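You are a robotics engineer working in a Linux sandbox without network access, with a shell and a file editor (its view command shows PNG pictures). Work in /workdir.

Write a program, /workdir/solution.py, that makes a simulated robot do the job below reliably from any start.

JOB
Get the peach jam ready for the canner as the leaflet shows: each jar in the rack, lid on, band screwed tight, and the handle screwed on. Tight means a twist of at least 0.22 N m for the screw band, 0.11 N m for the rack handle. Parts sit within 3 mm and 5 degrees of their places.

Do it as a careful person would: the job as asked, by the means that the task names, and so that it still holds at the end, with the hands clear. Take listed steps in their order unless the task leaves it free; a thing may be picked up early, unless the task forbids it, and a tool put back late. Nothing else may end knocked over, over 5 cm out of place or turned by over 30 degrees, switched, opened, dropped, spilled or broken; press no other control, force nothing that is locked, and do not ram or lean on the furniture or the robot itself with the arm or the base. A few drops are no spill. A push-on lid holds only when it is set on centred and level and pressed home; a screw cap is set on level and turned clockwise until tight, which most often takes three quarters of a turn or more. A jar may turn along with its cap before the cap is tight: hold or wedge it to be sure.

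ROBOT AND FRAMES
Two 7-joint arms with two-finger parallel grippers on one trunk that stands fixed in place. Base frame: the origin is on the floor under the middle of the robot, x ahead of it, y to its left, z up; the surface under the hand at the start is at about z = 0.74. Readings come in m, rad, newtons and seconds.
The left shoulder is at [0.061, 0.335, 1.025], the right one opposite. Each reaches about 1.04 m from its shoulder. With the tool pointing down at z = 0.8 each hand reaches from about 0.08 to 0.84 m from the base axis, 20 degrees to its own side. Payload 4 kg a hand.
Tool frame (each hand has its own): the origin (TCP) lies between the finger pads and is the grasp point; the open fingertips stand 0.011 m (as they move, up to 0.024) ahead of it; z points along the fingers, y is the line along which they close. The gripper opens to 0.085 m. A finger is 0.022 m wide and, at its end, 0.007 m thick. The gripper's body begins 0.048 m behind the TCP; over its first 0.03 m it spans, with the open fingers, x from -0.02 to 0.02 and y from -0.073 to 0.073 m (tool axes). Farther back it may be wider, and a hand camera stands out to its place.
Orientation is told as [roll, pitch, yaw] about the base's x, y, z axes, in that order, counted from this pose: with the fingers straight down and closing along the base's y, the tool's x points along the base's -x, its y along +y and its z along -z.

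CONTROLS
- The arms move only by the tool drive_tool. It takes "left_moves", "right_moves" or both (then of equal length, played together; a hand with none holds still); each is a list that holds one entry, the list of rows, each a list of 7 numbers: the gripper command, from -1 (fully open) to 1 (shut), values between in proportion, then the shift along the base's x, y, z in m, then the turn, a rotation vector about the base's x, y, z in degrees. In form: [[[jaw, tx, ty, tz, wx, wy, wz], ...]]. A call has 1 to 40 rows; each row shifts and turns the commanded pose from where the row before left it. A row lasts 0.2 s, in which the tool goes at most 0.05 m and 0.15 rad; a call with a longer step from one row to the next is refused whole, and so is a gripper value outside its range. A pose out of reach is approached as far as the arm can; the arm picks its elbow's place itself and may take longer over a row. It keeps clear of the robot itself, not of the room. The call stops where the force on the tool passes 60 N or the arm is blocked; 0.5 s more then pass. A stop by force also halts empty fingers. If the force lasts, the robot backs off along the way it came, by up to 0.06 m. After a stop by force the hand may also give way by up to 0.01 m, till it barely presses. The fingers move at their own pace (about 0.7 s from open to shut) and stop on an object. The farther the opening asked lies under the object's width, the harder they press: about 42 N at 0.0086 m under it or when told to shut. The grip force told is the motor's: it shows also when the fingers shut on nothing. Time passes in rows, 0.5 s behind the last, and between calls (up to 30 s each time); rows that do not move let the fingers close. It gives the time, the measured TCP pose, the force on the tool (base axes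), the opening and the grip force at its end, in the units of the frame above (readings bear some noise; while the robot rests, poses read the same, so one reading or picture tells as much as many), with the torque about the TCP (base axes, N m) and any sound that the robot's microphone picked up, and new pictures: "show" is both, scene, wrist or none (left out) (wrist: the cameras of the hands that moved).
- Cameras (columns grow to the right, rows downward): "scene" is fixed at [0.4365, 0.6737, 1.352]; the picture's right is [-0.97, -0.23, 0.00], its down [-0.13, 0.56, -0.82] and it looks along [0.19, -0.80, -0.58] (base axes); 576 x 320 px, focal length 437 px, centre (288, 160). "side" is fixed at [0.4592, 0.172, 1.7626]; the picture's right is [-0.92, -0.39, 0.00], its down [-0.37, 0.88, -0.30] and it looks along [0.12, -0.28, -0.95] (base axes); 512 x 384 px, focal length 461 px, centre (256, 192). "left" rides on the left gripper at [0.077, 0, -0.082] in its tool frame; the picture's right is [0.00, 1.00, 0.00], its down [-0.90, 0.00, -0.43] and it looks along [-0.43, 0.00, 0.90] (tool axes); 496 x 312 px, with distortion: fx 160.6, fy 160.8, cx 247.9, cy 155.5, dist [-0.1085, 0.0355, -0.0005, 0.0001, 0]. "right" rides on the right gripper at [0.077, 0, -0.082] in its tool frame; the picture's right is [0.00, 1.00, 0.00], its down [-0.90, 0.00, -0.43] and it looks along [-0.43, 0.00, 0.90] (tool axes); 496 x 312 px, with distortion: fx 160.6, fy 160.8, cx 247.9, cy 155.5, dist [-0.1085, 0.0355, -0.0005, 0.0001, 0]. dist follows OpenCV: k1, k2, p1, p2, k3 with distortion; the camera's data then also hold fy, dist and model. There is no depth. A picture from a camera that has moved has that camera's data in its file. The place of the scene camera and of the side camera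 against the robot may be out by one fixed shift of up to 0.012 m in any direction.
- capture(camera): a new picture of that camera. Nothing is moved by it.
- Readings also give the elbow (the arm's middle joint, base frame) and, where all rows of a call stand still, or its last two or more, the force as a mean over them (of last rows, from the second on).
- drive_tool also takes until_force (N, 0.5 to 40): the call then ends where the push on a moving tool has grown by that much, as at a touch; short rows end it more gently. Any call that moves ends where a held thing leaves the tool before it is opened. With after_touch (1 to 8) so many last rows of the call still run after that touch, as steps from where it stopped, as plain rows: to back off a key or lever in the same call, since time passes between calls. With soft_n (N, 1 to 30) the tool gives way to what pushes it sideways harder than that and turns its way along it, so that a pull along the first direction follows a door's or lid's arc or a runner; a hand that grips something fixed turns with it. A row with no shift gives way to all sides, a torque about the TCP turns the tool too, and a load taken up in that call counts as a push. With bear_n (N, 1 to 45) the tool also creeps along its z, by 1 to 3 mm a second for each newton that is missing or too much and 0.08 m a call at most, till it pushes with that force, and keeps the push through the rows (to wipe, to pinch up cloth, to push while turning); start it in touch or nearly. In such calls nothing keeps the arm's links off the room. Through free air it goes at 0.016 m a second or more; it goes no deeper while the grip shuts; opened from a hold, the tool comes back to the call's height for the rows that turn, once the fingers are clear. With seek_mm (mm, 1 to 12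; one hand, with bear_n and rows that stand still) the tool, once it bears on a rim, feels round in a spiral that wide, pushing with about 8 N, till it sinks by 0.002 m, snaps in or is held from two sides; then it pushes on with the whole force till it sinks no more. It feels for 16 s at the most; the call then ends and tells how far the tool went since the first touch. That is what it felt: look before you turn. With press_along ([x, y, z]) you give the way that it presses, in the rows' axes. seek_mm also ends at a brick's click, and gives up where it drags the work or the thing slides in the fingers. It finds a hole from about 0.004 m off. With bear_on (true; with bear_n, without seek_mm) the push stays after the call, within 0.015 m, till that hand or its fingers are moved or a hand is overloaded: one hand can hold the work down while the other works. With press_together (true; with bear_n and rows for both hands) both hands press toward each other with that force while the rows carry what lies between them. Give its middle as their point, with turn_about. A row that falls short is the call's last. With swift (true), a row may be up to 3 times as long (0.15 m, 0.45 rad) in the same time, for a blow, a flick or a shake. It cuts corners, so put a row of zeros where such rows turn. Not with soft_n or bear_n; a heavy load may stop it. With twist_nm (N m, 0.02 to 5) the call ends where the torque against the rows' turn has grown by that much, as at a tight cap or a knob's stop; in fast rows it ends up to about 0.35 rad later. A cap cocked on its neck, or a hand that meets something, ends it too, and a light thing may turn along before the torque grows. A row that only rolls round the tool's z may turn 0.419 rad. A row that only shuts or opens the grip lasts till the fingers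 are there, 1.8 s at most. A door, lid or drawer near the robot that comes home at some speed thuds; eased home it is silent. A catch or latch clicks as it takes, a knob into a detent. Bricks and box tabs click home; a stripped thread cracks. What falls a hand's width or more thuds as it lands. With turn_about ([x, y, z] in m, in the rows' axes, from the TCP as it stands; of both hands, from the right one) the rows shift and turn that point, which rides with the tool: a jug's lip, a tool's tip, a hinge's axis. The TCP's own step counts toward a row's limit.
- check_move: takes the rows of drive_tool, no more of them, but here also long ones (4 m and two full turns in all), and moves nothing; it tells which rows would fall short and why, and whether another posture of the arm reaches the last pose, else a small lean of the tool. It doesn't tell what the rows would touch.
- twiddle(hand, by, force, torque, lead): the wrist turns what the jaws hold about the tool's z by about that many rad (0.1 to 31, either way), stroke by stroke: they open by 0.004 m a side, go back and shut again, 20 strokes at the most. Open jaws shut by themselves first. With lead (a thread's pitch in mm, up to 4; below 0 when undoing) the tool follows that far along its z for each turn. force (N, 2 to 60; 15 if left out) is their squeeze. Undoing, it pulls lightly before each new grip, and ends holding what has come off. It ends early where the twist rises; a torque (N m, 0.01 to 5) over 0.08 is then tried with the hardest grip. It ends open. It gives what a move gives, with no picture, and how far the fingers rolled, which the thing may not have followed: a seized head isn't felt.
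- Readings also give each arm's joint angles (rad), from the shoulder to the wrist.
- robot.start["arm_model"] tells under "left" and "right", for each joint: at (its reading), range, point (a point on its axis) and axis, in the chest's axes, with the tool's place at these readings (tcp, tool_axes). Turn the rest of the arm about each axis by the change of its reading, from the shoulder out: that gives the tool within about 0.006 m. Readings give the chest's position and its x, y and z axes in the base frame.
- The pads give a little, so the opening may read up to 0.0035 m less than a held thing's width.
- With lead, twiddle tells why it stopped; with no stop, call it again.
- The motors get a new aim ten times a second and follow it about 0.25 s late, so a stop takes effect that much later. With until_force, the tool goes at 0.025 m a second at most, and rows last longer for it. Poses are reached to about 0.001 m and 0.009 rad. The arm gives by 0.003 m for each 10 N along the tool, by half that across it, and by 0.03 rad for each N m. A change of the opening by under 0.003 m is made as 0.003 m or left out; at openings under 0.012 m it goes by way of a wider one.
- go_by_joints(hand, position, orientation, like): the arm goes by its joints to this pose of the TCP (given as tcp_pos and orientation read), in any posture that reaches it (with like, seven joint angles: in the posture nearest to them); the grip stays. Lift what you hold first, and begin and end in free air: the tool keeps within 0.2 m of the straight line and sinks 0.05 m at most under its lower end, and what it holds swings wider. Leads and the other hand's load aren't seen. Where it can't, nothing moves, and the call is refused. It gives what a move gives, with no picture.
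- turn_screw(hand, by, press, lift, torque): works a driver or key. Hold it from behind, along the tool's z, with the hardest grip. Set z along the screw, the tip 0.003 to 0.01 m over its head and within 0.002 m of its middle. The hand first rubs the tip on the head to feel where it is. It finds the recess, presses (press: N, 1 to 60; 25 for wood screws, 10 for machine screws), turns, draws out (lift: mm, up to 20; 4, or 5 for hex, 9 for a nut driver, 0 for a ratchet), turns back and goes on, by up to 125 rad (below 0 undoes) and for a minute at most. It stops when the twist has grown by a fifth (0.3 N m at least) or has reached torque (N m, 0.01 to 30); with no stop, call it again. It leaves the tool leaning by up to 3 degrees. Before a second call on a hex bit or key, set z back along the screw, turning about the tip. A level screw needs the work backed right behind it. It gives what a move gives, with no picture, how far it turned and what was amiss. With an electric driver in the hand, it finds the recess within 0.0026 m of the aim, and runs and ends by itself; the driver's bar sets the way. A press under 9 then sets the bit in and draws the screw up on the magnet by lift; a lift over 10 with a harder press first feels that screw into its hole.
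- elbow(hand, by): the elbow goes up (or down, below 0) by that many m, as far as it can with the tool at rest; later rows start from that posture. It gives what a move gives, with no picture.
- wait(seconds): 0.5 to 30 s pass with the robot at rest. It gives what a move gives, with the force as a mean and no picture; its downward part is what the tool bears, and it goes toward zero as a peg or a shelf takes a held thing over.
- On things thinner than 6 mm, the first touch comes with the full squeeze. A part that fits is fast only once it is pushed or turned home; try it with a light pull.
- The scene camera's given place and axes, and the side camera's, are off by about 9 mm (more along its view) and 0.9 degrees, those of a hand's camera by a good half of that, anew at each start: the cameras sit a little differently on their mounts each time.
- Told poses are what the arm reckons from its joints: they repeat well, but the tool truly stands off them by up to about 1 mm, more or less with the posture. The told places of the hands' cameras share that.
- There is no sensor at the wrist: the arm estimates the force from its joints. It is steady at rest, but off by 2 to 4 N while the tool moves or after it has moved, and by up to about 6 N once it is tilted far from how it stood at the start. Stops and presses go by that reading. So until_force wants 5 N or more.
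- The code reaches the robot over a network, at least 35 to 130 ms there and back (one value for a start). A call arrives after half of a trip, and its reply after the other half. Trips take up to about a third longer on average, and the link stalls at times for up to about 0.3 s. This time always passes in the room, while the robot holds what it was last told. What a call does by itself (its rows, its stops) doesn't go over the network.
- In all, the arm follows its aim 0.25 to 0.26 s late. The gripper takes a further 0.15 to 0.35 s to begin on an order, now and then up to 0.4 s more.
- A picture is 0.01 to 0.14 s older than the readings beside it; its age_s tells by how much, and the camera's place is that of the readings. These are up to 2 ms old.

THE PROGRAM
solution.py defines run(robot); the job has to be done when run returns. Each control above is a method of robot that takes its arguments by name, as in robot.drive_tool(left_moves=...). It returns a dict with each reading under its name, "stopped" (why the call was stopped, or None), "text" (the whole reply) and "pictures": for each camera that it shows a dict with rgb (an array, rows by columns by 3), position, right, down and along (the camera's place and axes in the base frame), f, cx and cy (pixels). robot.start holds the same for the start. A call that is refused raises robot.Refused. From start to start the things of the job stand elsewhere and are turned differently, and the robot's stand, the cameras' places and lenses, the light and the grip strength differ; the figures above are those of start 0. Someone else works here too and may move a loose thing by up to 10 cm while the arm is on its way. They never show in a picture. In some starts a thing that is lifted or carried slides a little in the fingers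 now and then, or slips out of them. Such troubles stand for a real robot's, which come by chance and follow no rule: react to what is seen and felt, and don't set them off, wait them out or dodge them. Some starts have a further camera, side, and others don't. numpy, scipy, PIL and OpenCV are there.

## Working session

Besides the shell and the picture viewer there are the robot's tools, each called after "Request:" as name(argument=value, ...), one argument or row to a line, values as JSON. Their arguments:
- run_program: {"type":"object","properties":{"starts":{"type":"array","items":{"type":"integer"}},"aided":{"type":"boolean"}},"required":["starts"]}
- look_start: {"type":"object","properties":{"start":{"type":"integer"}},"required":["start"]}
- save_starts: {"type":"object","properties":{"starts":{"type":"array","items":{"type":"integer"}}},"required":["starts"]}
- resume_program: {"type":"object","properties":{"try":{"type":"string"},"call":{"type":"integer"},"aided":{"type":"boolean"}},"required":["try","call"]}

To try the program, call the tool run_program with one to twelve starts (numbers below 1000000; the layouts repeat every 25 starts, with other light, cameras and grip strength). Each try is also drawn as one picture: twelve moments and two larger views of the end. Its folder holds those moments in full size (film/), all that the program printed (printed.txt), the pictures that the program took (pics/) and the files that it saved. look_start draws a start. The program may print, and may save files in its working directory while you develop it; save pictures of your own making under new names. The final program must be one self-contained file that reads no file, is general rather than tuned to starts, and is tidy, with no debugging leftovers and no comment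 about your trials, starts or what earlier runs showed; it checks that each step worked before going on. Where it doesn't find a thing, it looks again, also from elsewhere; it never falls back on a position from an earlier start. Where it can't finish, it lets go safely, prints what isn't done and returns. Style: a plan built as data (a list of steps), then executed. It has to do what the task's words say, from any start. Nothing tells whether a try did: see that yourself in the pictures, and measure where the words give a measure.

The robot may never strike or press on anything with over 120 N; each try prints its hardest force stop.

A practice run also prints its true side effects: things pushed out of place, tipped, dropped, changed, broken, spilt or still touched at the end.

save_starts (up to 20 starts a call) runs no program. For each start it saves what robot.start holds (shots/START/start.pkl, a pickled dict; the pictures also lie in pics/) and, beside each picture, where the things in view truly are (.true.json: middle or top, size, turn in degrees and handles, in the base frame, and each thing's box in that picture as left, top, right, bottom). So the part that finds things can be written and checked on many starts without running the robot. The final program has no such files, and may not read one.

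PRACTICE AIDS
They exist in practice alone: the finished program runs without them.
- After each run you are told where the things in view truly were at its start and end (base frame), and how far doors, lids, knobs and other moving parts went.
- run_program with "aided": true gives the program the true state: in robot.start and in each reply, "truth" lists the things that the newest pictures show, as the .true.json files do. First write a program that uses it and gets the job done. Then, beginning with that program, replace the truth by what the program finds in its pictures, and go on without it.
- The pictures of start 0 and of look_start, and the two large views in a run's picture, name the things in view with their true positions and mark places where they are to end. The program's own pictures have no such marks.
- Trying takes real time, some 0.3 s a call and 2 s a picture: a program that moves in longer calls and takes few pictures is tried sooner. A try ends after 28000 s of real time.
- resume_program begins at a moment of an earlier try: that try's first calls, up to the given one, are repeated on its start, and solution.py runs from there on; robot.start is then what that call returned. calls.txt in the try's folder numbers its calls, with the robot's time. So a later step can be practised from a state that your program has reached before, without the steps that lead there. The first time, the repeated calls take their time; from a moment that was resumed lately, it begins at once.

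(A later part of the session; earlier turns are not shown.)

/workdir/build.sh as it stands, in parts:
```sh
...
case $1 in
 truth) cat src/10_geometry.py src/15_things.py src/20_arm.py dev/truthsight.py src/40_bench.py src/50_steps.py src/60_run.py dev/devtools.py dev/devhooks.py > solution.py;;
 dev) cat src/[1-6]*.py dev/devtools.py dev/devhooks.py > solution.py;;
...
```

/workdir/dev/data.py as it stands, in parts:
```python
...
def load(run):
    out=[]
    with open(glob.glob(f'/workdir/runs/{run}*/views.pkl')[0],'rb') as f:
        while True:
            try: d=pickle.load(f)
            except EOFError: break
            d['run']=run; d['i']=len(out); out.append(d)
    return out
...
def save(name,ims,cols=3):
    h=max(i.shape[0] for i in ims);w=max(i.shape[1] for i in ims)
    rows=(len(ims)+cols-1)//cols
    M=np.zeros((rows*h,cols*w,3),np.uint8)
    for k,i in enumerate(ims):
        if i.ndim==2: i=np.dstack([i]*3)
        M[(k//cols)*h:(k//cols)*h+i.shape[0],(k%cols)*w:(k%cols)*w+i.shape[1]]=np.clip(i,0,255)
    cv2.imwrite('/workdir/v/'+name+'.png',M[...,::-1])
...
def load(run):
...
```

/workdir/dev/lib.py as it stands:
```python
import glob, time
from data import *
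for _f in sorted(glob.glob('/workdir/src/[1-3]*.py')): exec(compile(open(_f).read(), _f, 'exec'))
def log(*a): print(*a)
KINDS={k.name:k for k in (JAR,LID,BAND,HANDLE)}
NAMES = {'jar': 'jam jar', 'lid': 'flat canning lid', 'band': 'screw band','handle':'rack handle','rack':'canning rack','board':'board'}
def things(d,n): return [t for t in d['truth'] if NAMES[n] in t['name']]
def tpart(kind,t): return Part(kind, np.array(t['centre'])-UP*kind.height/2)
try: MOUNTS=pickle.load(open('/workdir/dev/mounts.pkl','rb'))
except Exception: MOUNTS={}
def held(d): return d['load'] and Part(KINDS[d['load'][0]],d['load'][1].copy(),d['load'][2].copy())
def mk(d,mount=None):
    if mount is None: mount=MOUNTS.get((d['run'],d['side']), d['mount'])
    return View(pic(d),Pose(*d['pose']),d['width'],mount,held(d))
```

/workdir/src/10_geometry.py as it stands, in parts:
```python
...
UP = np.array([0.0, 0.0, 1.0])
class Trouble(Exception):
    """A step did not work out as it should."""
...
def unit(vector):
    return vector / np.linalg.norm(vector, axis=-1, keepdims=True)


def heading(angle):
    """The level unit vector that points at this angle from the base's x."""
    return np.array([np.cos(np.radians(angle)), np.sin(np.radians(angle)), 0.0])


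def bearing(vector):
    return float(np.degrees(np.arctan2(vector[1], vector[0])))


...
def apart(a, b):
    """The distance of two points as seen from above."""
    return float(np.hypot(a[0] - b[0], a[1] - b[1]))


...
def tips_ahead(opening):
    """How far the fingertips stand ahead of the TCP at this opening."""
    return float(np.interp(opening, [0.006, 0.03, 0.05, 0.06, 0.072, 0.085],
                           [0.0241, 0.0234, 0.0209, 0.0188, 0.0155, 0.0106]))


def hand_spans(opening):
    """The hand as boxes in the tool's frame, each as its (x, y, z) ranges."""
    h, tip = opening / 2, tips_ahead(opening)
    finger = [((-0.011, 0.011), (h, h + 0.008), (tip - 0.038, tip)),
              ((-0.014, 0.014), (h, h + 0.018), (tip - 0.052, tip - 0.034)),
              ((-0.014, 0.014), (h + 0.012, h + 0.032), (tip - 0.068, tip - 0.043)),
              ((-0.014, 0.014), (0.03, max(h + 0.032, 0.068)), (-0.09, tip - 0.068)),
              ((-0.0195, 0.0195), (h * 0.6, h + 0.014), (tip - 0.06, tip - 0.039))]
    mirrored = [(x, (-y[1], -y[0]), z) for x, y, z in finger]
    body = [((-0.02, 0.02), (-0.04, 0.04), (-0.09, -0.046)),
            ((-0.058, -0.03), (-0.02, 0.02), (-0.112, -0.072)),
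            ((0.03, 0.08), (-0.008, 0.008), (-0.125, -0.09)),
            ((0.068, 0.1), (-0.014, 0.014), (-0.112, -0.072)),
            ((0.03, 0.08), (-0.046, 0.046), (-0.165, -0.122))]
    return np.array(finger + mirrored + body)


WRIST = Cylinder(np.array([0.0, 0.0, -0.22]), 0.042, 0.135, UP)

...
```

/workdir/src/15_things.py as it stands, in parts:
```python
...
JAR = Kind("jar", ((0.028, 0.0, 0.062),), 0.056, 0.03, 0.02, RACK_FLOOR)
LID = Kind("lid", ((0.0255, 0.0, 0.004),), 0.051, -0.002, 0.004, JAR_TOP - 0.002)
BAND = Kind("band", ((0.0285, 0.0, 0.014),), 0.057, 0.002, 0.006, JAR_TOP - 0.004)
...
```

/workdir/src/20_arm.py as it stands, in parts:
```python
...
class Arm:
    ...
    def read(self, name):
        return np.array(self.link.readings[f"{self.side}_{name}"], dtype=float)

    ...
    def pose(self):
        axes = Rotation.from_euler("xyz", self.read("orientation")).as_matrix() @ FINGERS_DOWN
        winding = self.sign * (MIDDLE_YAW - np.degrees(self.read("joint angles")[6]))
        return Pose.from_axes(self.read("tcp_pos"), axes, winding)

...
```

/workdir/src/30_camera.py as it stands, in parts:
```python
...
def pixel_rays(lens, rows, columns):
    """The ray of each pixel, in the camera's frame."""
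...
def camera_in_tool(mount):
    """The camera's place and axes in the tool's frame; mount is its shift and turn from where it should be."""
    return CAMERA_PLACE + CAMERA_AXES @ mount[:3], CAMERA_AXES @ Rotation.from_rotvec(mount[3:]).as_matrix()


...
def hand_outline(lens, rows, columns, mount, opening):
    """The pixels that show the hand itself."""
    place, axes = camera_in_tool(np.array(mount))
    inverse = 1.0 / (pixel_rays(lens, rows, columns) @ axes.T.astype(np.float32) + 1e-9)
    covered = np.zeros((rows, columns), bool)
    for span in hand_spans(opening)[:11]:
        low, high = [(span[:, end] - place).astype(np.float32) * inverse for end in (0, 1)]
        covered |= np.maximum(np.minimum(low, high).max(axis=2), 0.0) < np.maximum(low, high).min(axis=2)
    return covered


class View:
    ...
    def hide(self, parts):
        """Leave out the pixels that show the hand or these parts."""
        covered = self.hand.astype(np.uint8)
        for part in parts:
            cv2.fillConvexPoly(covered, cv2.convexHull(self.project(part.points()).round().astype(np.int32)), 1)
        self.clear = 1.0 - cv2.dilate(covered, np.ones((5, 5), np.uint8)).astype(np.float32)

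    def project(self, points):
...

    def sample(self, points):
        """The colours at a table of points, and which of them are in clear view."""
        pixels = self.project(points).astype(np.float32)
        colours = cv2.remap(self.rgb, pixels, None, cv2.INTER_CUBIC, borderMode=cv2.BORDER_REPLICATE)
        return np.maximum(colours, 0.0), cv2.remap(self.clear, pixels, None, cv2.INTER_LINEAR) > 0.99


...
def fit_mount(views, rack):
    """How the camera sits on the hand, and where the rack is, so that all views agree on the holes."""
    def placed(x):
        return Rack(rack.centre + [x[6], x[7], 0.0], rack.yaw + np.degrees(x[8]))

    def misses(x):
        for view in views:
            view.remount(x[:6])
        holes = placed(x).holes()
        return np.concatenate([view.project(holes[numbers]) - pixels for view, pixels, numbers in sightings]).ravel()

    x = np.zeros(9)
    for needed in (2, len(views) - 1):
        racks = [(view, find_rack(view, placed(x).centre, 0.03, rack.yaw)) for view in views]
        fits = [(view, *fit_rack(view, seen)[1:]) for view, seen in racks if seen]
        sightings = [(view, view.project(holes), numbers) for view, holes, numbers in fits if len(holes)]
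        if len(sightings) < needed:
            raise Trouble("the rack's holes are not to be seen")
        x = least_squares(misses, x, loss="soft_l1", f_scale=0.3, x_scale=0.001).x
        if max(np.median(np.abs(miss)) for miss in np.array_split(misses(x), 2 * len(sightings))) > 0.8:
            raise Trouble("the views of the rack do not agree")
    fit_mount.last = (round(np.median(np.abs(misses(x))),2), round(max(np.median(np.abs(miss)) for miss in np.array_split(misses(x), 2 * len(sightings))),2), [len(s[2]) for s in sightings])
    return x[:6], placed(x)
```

View /workdir/v/jar.png

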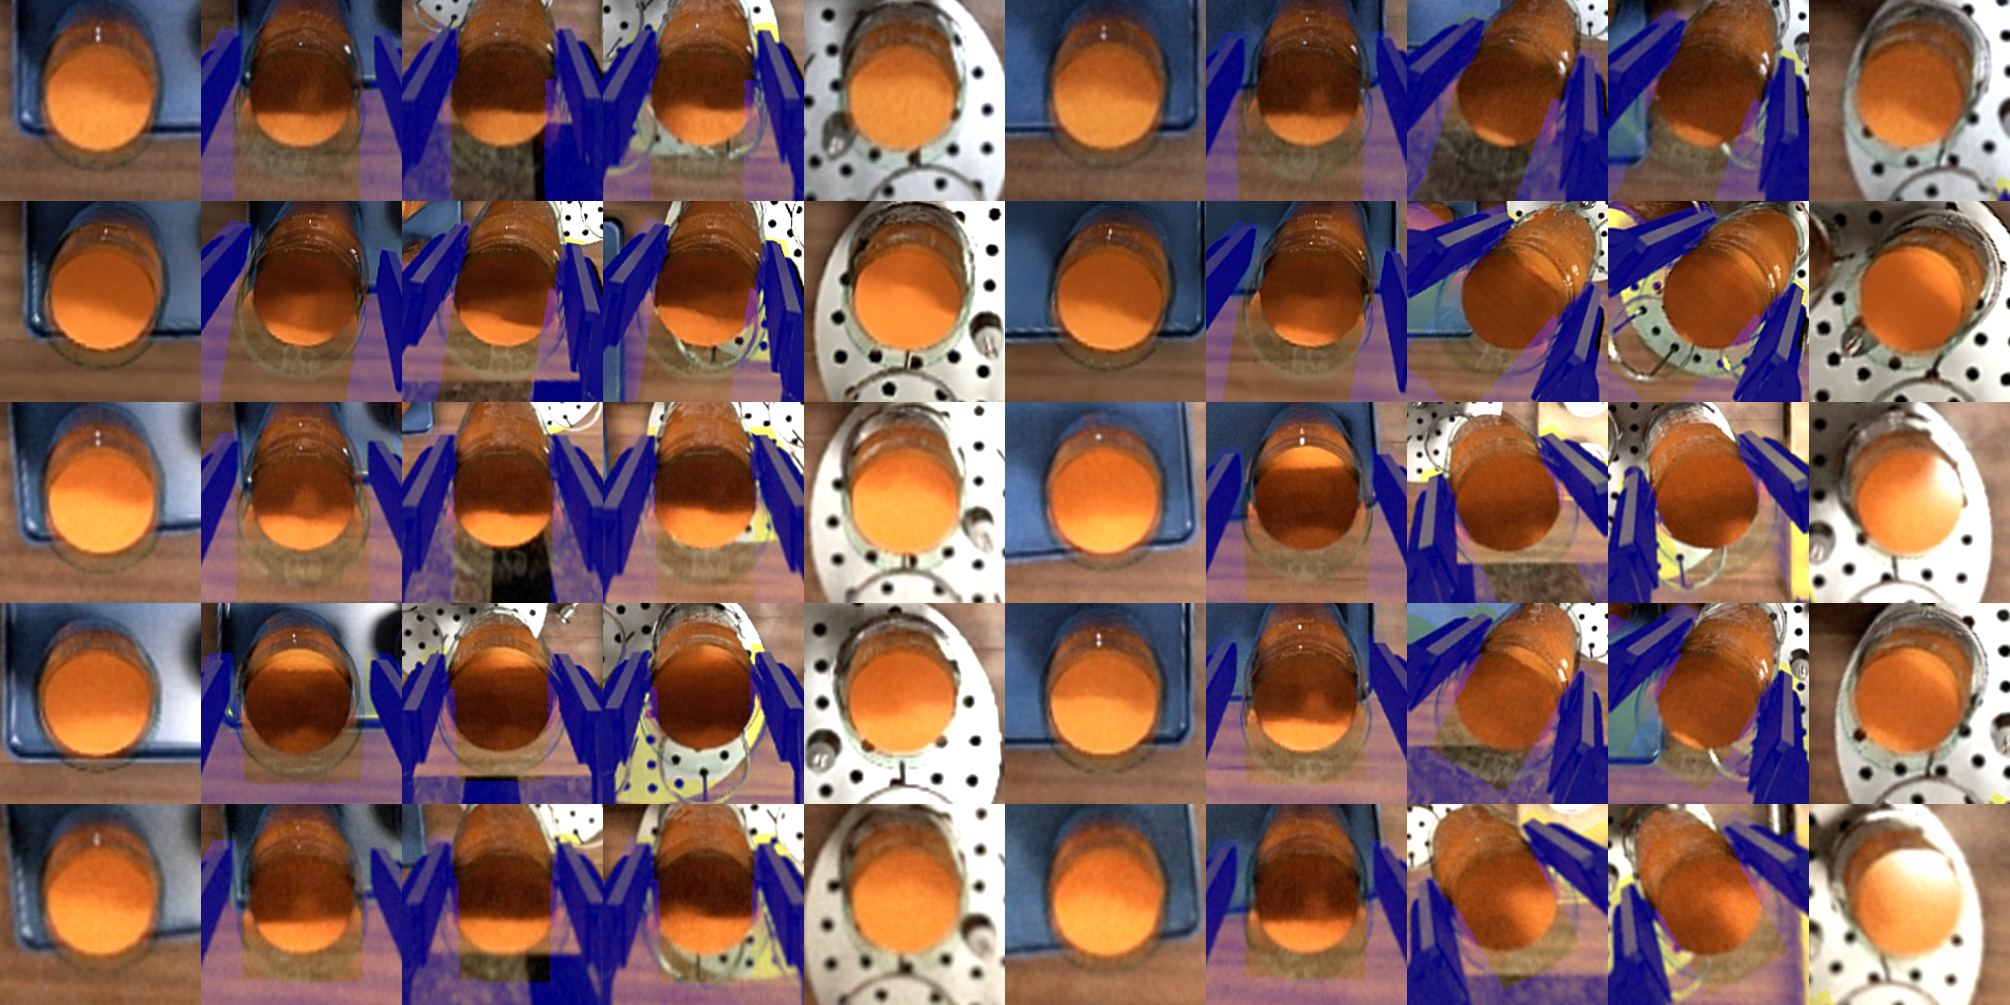

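View /workdir/v/lid.png

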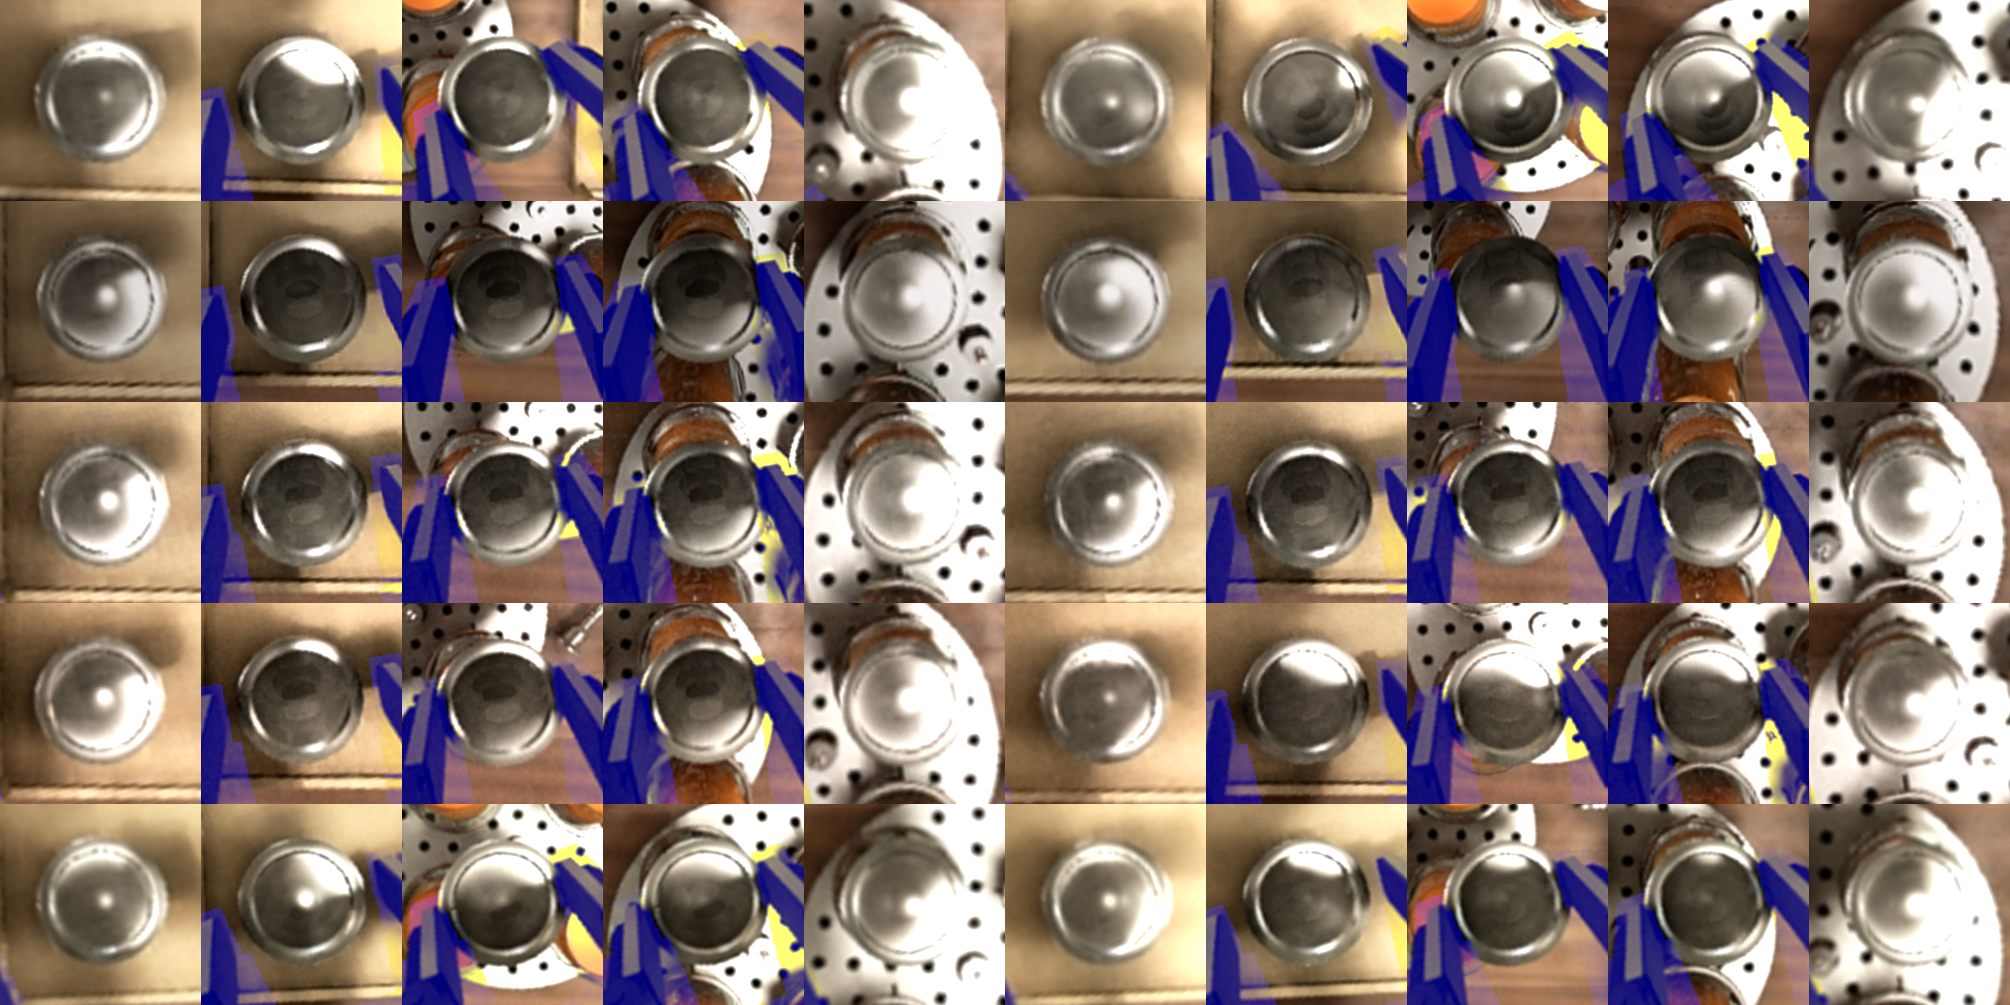

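View /workdir/v/band.png

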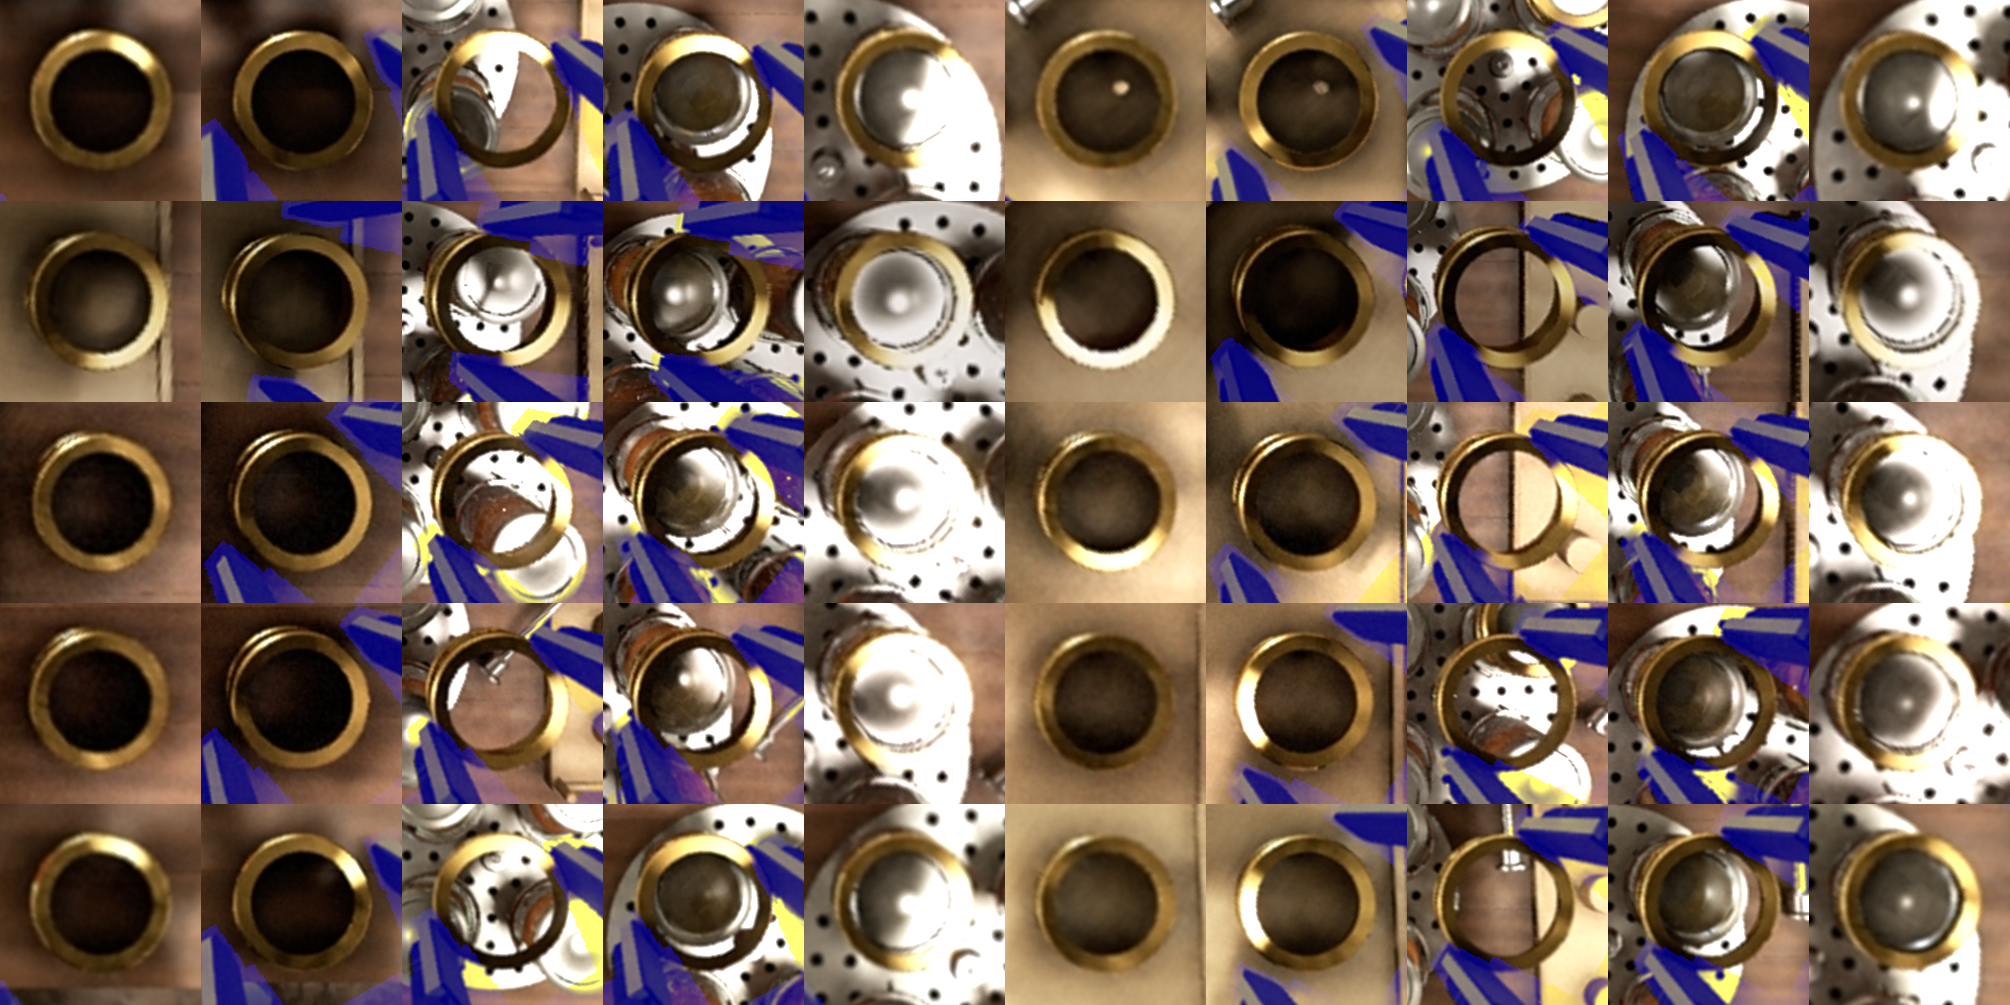

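```bash
cd /workdir/dev && cat > t3.py <<'E'
from lib import *
ims=[]
for r,i in (('023_start13',20),('023_start20',19),('023_start22',6),('023_start13',6)):
    d=load(r)[i]; v=mk(d)
    im=cv2.resize(np.clip(255*(v.rgb/255)**0.5,0,255).astype(np.uint8),None,fx=2,fy=2,interpolation=cv2.INTER_CUBIC)
    place,axes=camera_in_tool(MOUNTS[r,d['side']])
    inv=1/(pixel_rays(v.lens,312,496)@axes.T+1e-9)
    for k,span in enumerate(hand_spans(d['width'])[:11]):
        if 5<=k<10: continue
        low,high=[(span[:,e]-place)*inv for e in (0,1)]
        m=np.maximum(np.minimum(low,high).max(2),0)<np.maximum(low,high).min(2)
        cs,_=cv2.findContours(cv2.resize(m.astype(np.uint8),None,fx=2,fy=2,interpolation=cv2.INTER_NEAREST),cv2.RETR_EXTERNAL,cv2.CHAIN_APPROX_NONE)
        cv2.drawContours(im,cs,-1,[(255,0,0),(0,255,0),(0,100,255),(255,255,0),(255,0,255),(0,255,255)][k%5 if k<10 else 5],1)
    ims.append(im[280:])
save('a',ims,2)
E
python3 t3.py
```

```text
(no output)
```

View /workdir/v/a.png

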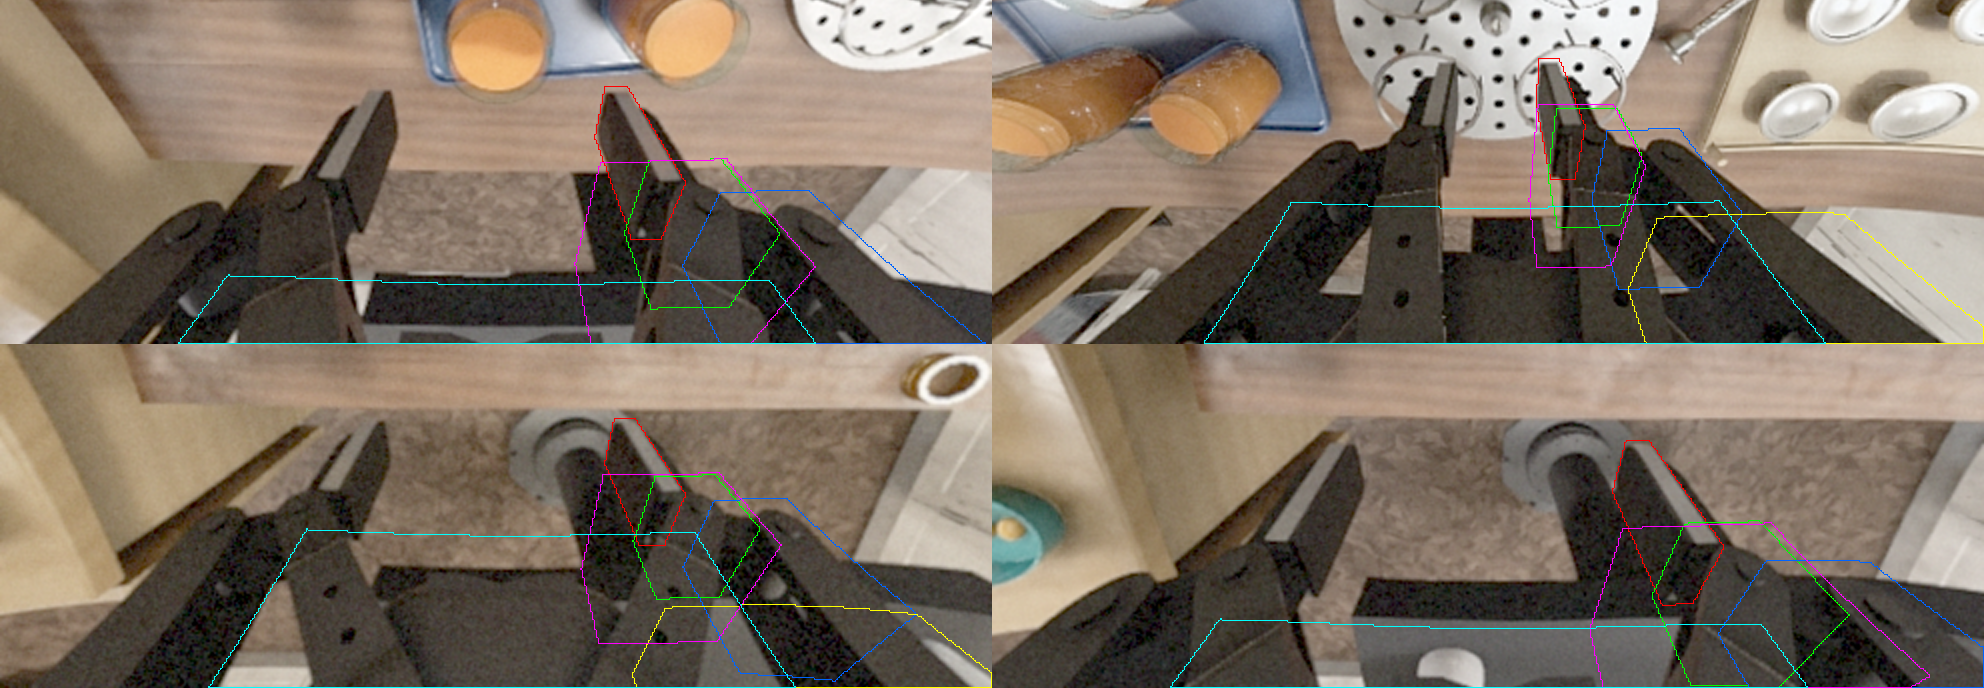

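```bash
cd /workdir && python3 - <<'E'
p='src/10_geometry.py'; s=open(p).read()
a=s.index('def hand_spans'); b=s.index('WRIST = Cyl')
s=s[:a]+'''def gripper_spans(opening):
    """The fingers and the palm as boxes in the tool's frame, each as its (x, y, z) ranges."""
    h, tip = opening / 2, tips_ahead(opening)
    finger = [((-0.011, 0.011), (h, h + 0.008), (tip - 0.038, tip)),
              ((-0.014, 0.014), (h, h + 0.018), (tip - 0.052, tip - 0.034)),
              ((-0.014, 0.014), (h + 0.012, h + 0.032), (tip - 0.068, tip - 0.043)),
              ((-0.014, 0.014), (0.03, max(h + 0.032, 0.068)), (-0.09, tip - 0.068))]
    mirrored = [(x, (-y[1], -y[0]), z) for x, y, z in finger]
    return np.array(finger + mirrored + [((-0.02, 0.02), (-0.04, 0.04), (-0.09, -0.046))])


def hand_spans(opening):
    """The gripper's boxes, and those of its knuckles, its plug and the camera."""
    h, tip = opening / 2, tips_ahead(opening)
    return np.vstack([gripper_spans(opening),
                      [((-0.0195, 0.0195), (h * 0.6, h + 0.014), (tip - 0.06, tip - 0.039)),
                       ((-0.0195, 0.0195), (-h - 0.014, -h * 0.6), (tip - 0.06, tip - 0.039)),
                       ((-0.058, -0.03), (-0.02, 0.02), (-0.112, -0.072)),
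                       ((0.03, 0.08), (-0.008, 0.008), (-0.125, -0.09)),
                       ((0.068, 0.1), (-0.014, 0.014), (-0.112, -0.072)),
                       ((0.03, 0.08), (-0.046, 0.046), (-0.165, -0.122))]])


'''+s[b:]
open(p,'w').write(s)
p='src/30_camera.py'; s=open(p).read()
s=s.replace('hand_spans(opening)[:11]','gripper_spans(opening)')
s=s.replace('''        if max(np.median(np.abs(miss)) for miss in np.array_split(misses(x), 2 * len(sightings))) > 0.8:
            raise Trouble("the views of the rack do not agree")
    fit_mount.last = (round(np.median(np.abs(misses(x))),2), round(max(np.median(np.abs(miss)) for miss in np.array_split(misses(x), 2 * len(sightings))),2), [len(s[2]) for s in sightings])
''','''    if max(np.median(np.abs(miss)) for miss in np.array_split(misses(x), 2 * len(sightings))) > 1.0:
        raise Trouble("the views of the rack do not agree")
''')
s=s.replace('''    def sample(self, points):
        """The colours at a table of points, and which of them are in clear view."""
        pixels = self.project(points).astype(np.float32)
        colours = cv2.remap(self.rgb, pixels, None, cv2.INTER_CUBIC, borderMode=cv2.BORDER_REPLICATE)
        return np.maximum(colours, 0.0), cv2.remap(self.clear, pixels, None, cv2.INTER_LINEAR) > 0.99
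''','''    def at_pixels(self, pixels):
        """The colours at a table of pixels, and which of them are in clear view."""
        pixels = pixels.astype(np.float32)
        colours = cv2.remap(self.rgb, pixels, None, cv2.INTER_CUBIC, borderMode=cv2.BORDER_REPLICATE)
        return np.maximum(colours, 0.0), cv2.remap(self.clear, pixels, None, cv2.INTER_LINEAR) > 0.99

    def sample(self, points):
        return self.at_pixels(self.project(points))

    def edges_near(self, points, tangents, span):
        """For each point of a curve: the edge within span pixels of it, its normal, and how plain it is."""
        pixels = self.project(points)
        normals = unit(self.project(points + 1e-4 * tangents) - pixels) @ [[0.0, 1.0], [-1.0, 0.0]]
        offsets = np.arange(-span - 1.0, span + 1.05, 0.1)
        colours, clear = self.at_pixels(pixels[:, None] + normals[:, None] * offsets[:, None])
        slope = np.linalg.norm(colours[:, 15:] - colours[:, :-15], axis=2)
        slope = cv2.GaussianBlur(slope, (0, 0), sigmaX=2.0, sigmaY=0.7)
        offsets = offsets[:-15] + 0.75
        crests = np.zeros_like(slope)
        crests[:, 1:-1] = slope[:, 1:-1] * (slope[:, 1:-1] >= np.maximum(slope[:, :-2], slope[:, 2:]))
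        best = (np.sqrt(crests) * np.exp(-0.5 * (offsets / span) ** 2)).argmax(axis=1)
        contrast = crests[np.arange(len(best)), best] / (colours.mean(axis=(1, 2)) + 30.0)
        plain = np.where(clear.all(axis=1), contrast ** 2 / (contrast ** 2 + 0.08 ** 2), np.nan)
        return pixels + normals * offsets[best, None], normals, plain

    def snap(self, outline, leeway, spans=(3.0, 2.0, 1.5)):
        """Fit a curve to the picture's edges.

        outline(x) gives the curve's points and tangents; leeway tells how far from zero each x may be
        expected. Tells the best x, and the share of the curve in view that lies on an edge.
        """
        def misses(x):
            return ((self.project(outline(x)[0]) - edges) * normals).sum(axis=1)

        def costs(x):
            miss = misses(x)
            return np.concatenate([np.sqrt(weights * np.log1p((miss / 0.5) ** 2)) * np.sign(miss), x / leeway])

        x = np.zeros(len(leeway))
        for span in spans:
            edges, normals, plain = self.edges_near(*outline(x), span)
            weights = np.nan_to_num(plain)
            x = least_squares(costs, x, x_scale=leeway, ftol=1e-4).x
        seen = max(np.isfinite(plain).sum(), 0.4 * len(plain))
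        return x, float((weights * (np.abs(misses(x)) < 0.6)).sum() / seen)
''')
open(p,'w').write(s)
E
cat > dev/t4.py <<'E'
# mean gradient picture in polar form, by stage, camera direction at angle 0
from lib import *
ims=[]
for kind,dz in((JAR,-0.006),(LID,0),(BAND,0)):
    acc={}
    for r in ['022_start10','023_start7','023_start13','023_start20','023_start22']:
        D=[d for d in load(r) if d['step'].startswith('put '+kind.name)]
        for k,d in enumerate(D):
            v=mk(d); v.hide([])
            T=[tpart(kind,t) for t in things(d,kind.name)]
            if not T: continue
            p=min(T,key=lambda p:apart(p.foot,d['pose'][0]+v.pose.axes[:,2]*0.03))
            st=0 if d['tag'].startswith('pick') else 1 if d['tag'].startswith('close') else 2 if d['load'] else 3
            c=p.top+UP*dz; b=bearing(v.place-c)
            rr=np.arange(0.012,0.036,0.0001); P=np.array([c+rr[:,None]*heading(b+a) for a in np.arange(-180,180,2.)])
            col,cl=v.sample(P); g=np.linalg.norm(col[:,10:]-col[:,:-10],axis=2)/(col.mean(2)[:,5:-5]+30); g=g**2/(g**2+0.15**2)
            a=acc.setdefault(st,[0,0]); a[0]=a[0]+g*cl[:,5:-5]; a[1]=a[1]+cl[:,5:-5]*1.
    for st in range(4):
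        im=cv2.resize(acc[st][0]/np.maximum(acc[st][1],3)*255,None,fx=2,fy=2); im=np.dstack([im]*3).astype(np.uint8)
        for r in (15,20,25,30): x=int((r-12.5)*20); im[:12,x]=(255,0,0); im[175:185,x]=(255,0,0)
        ims.append(im)
save('a',ims,4)
E
cd dev; python3 t4.py
```

```text
(no output)
```

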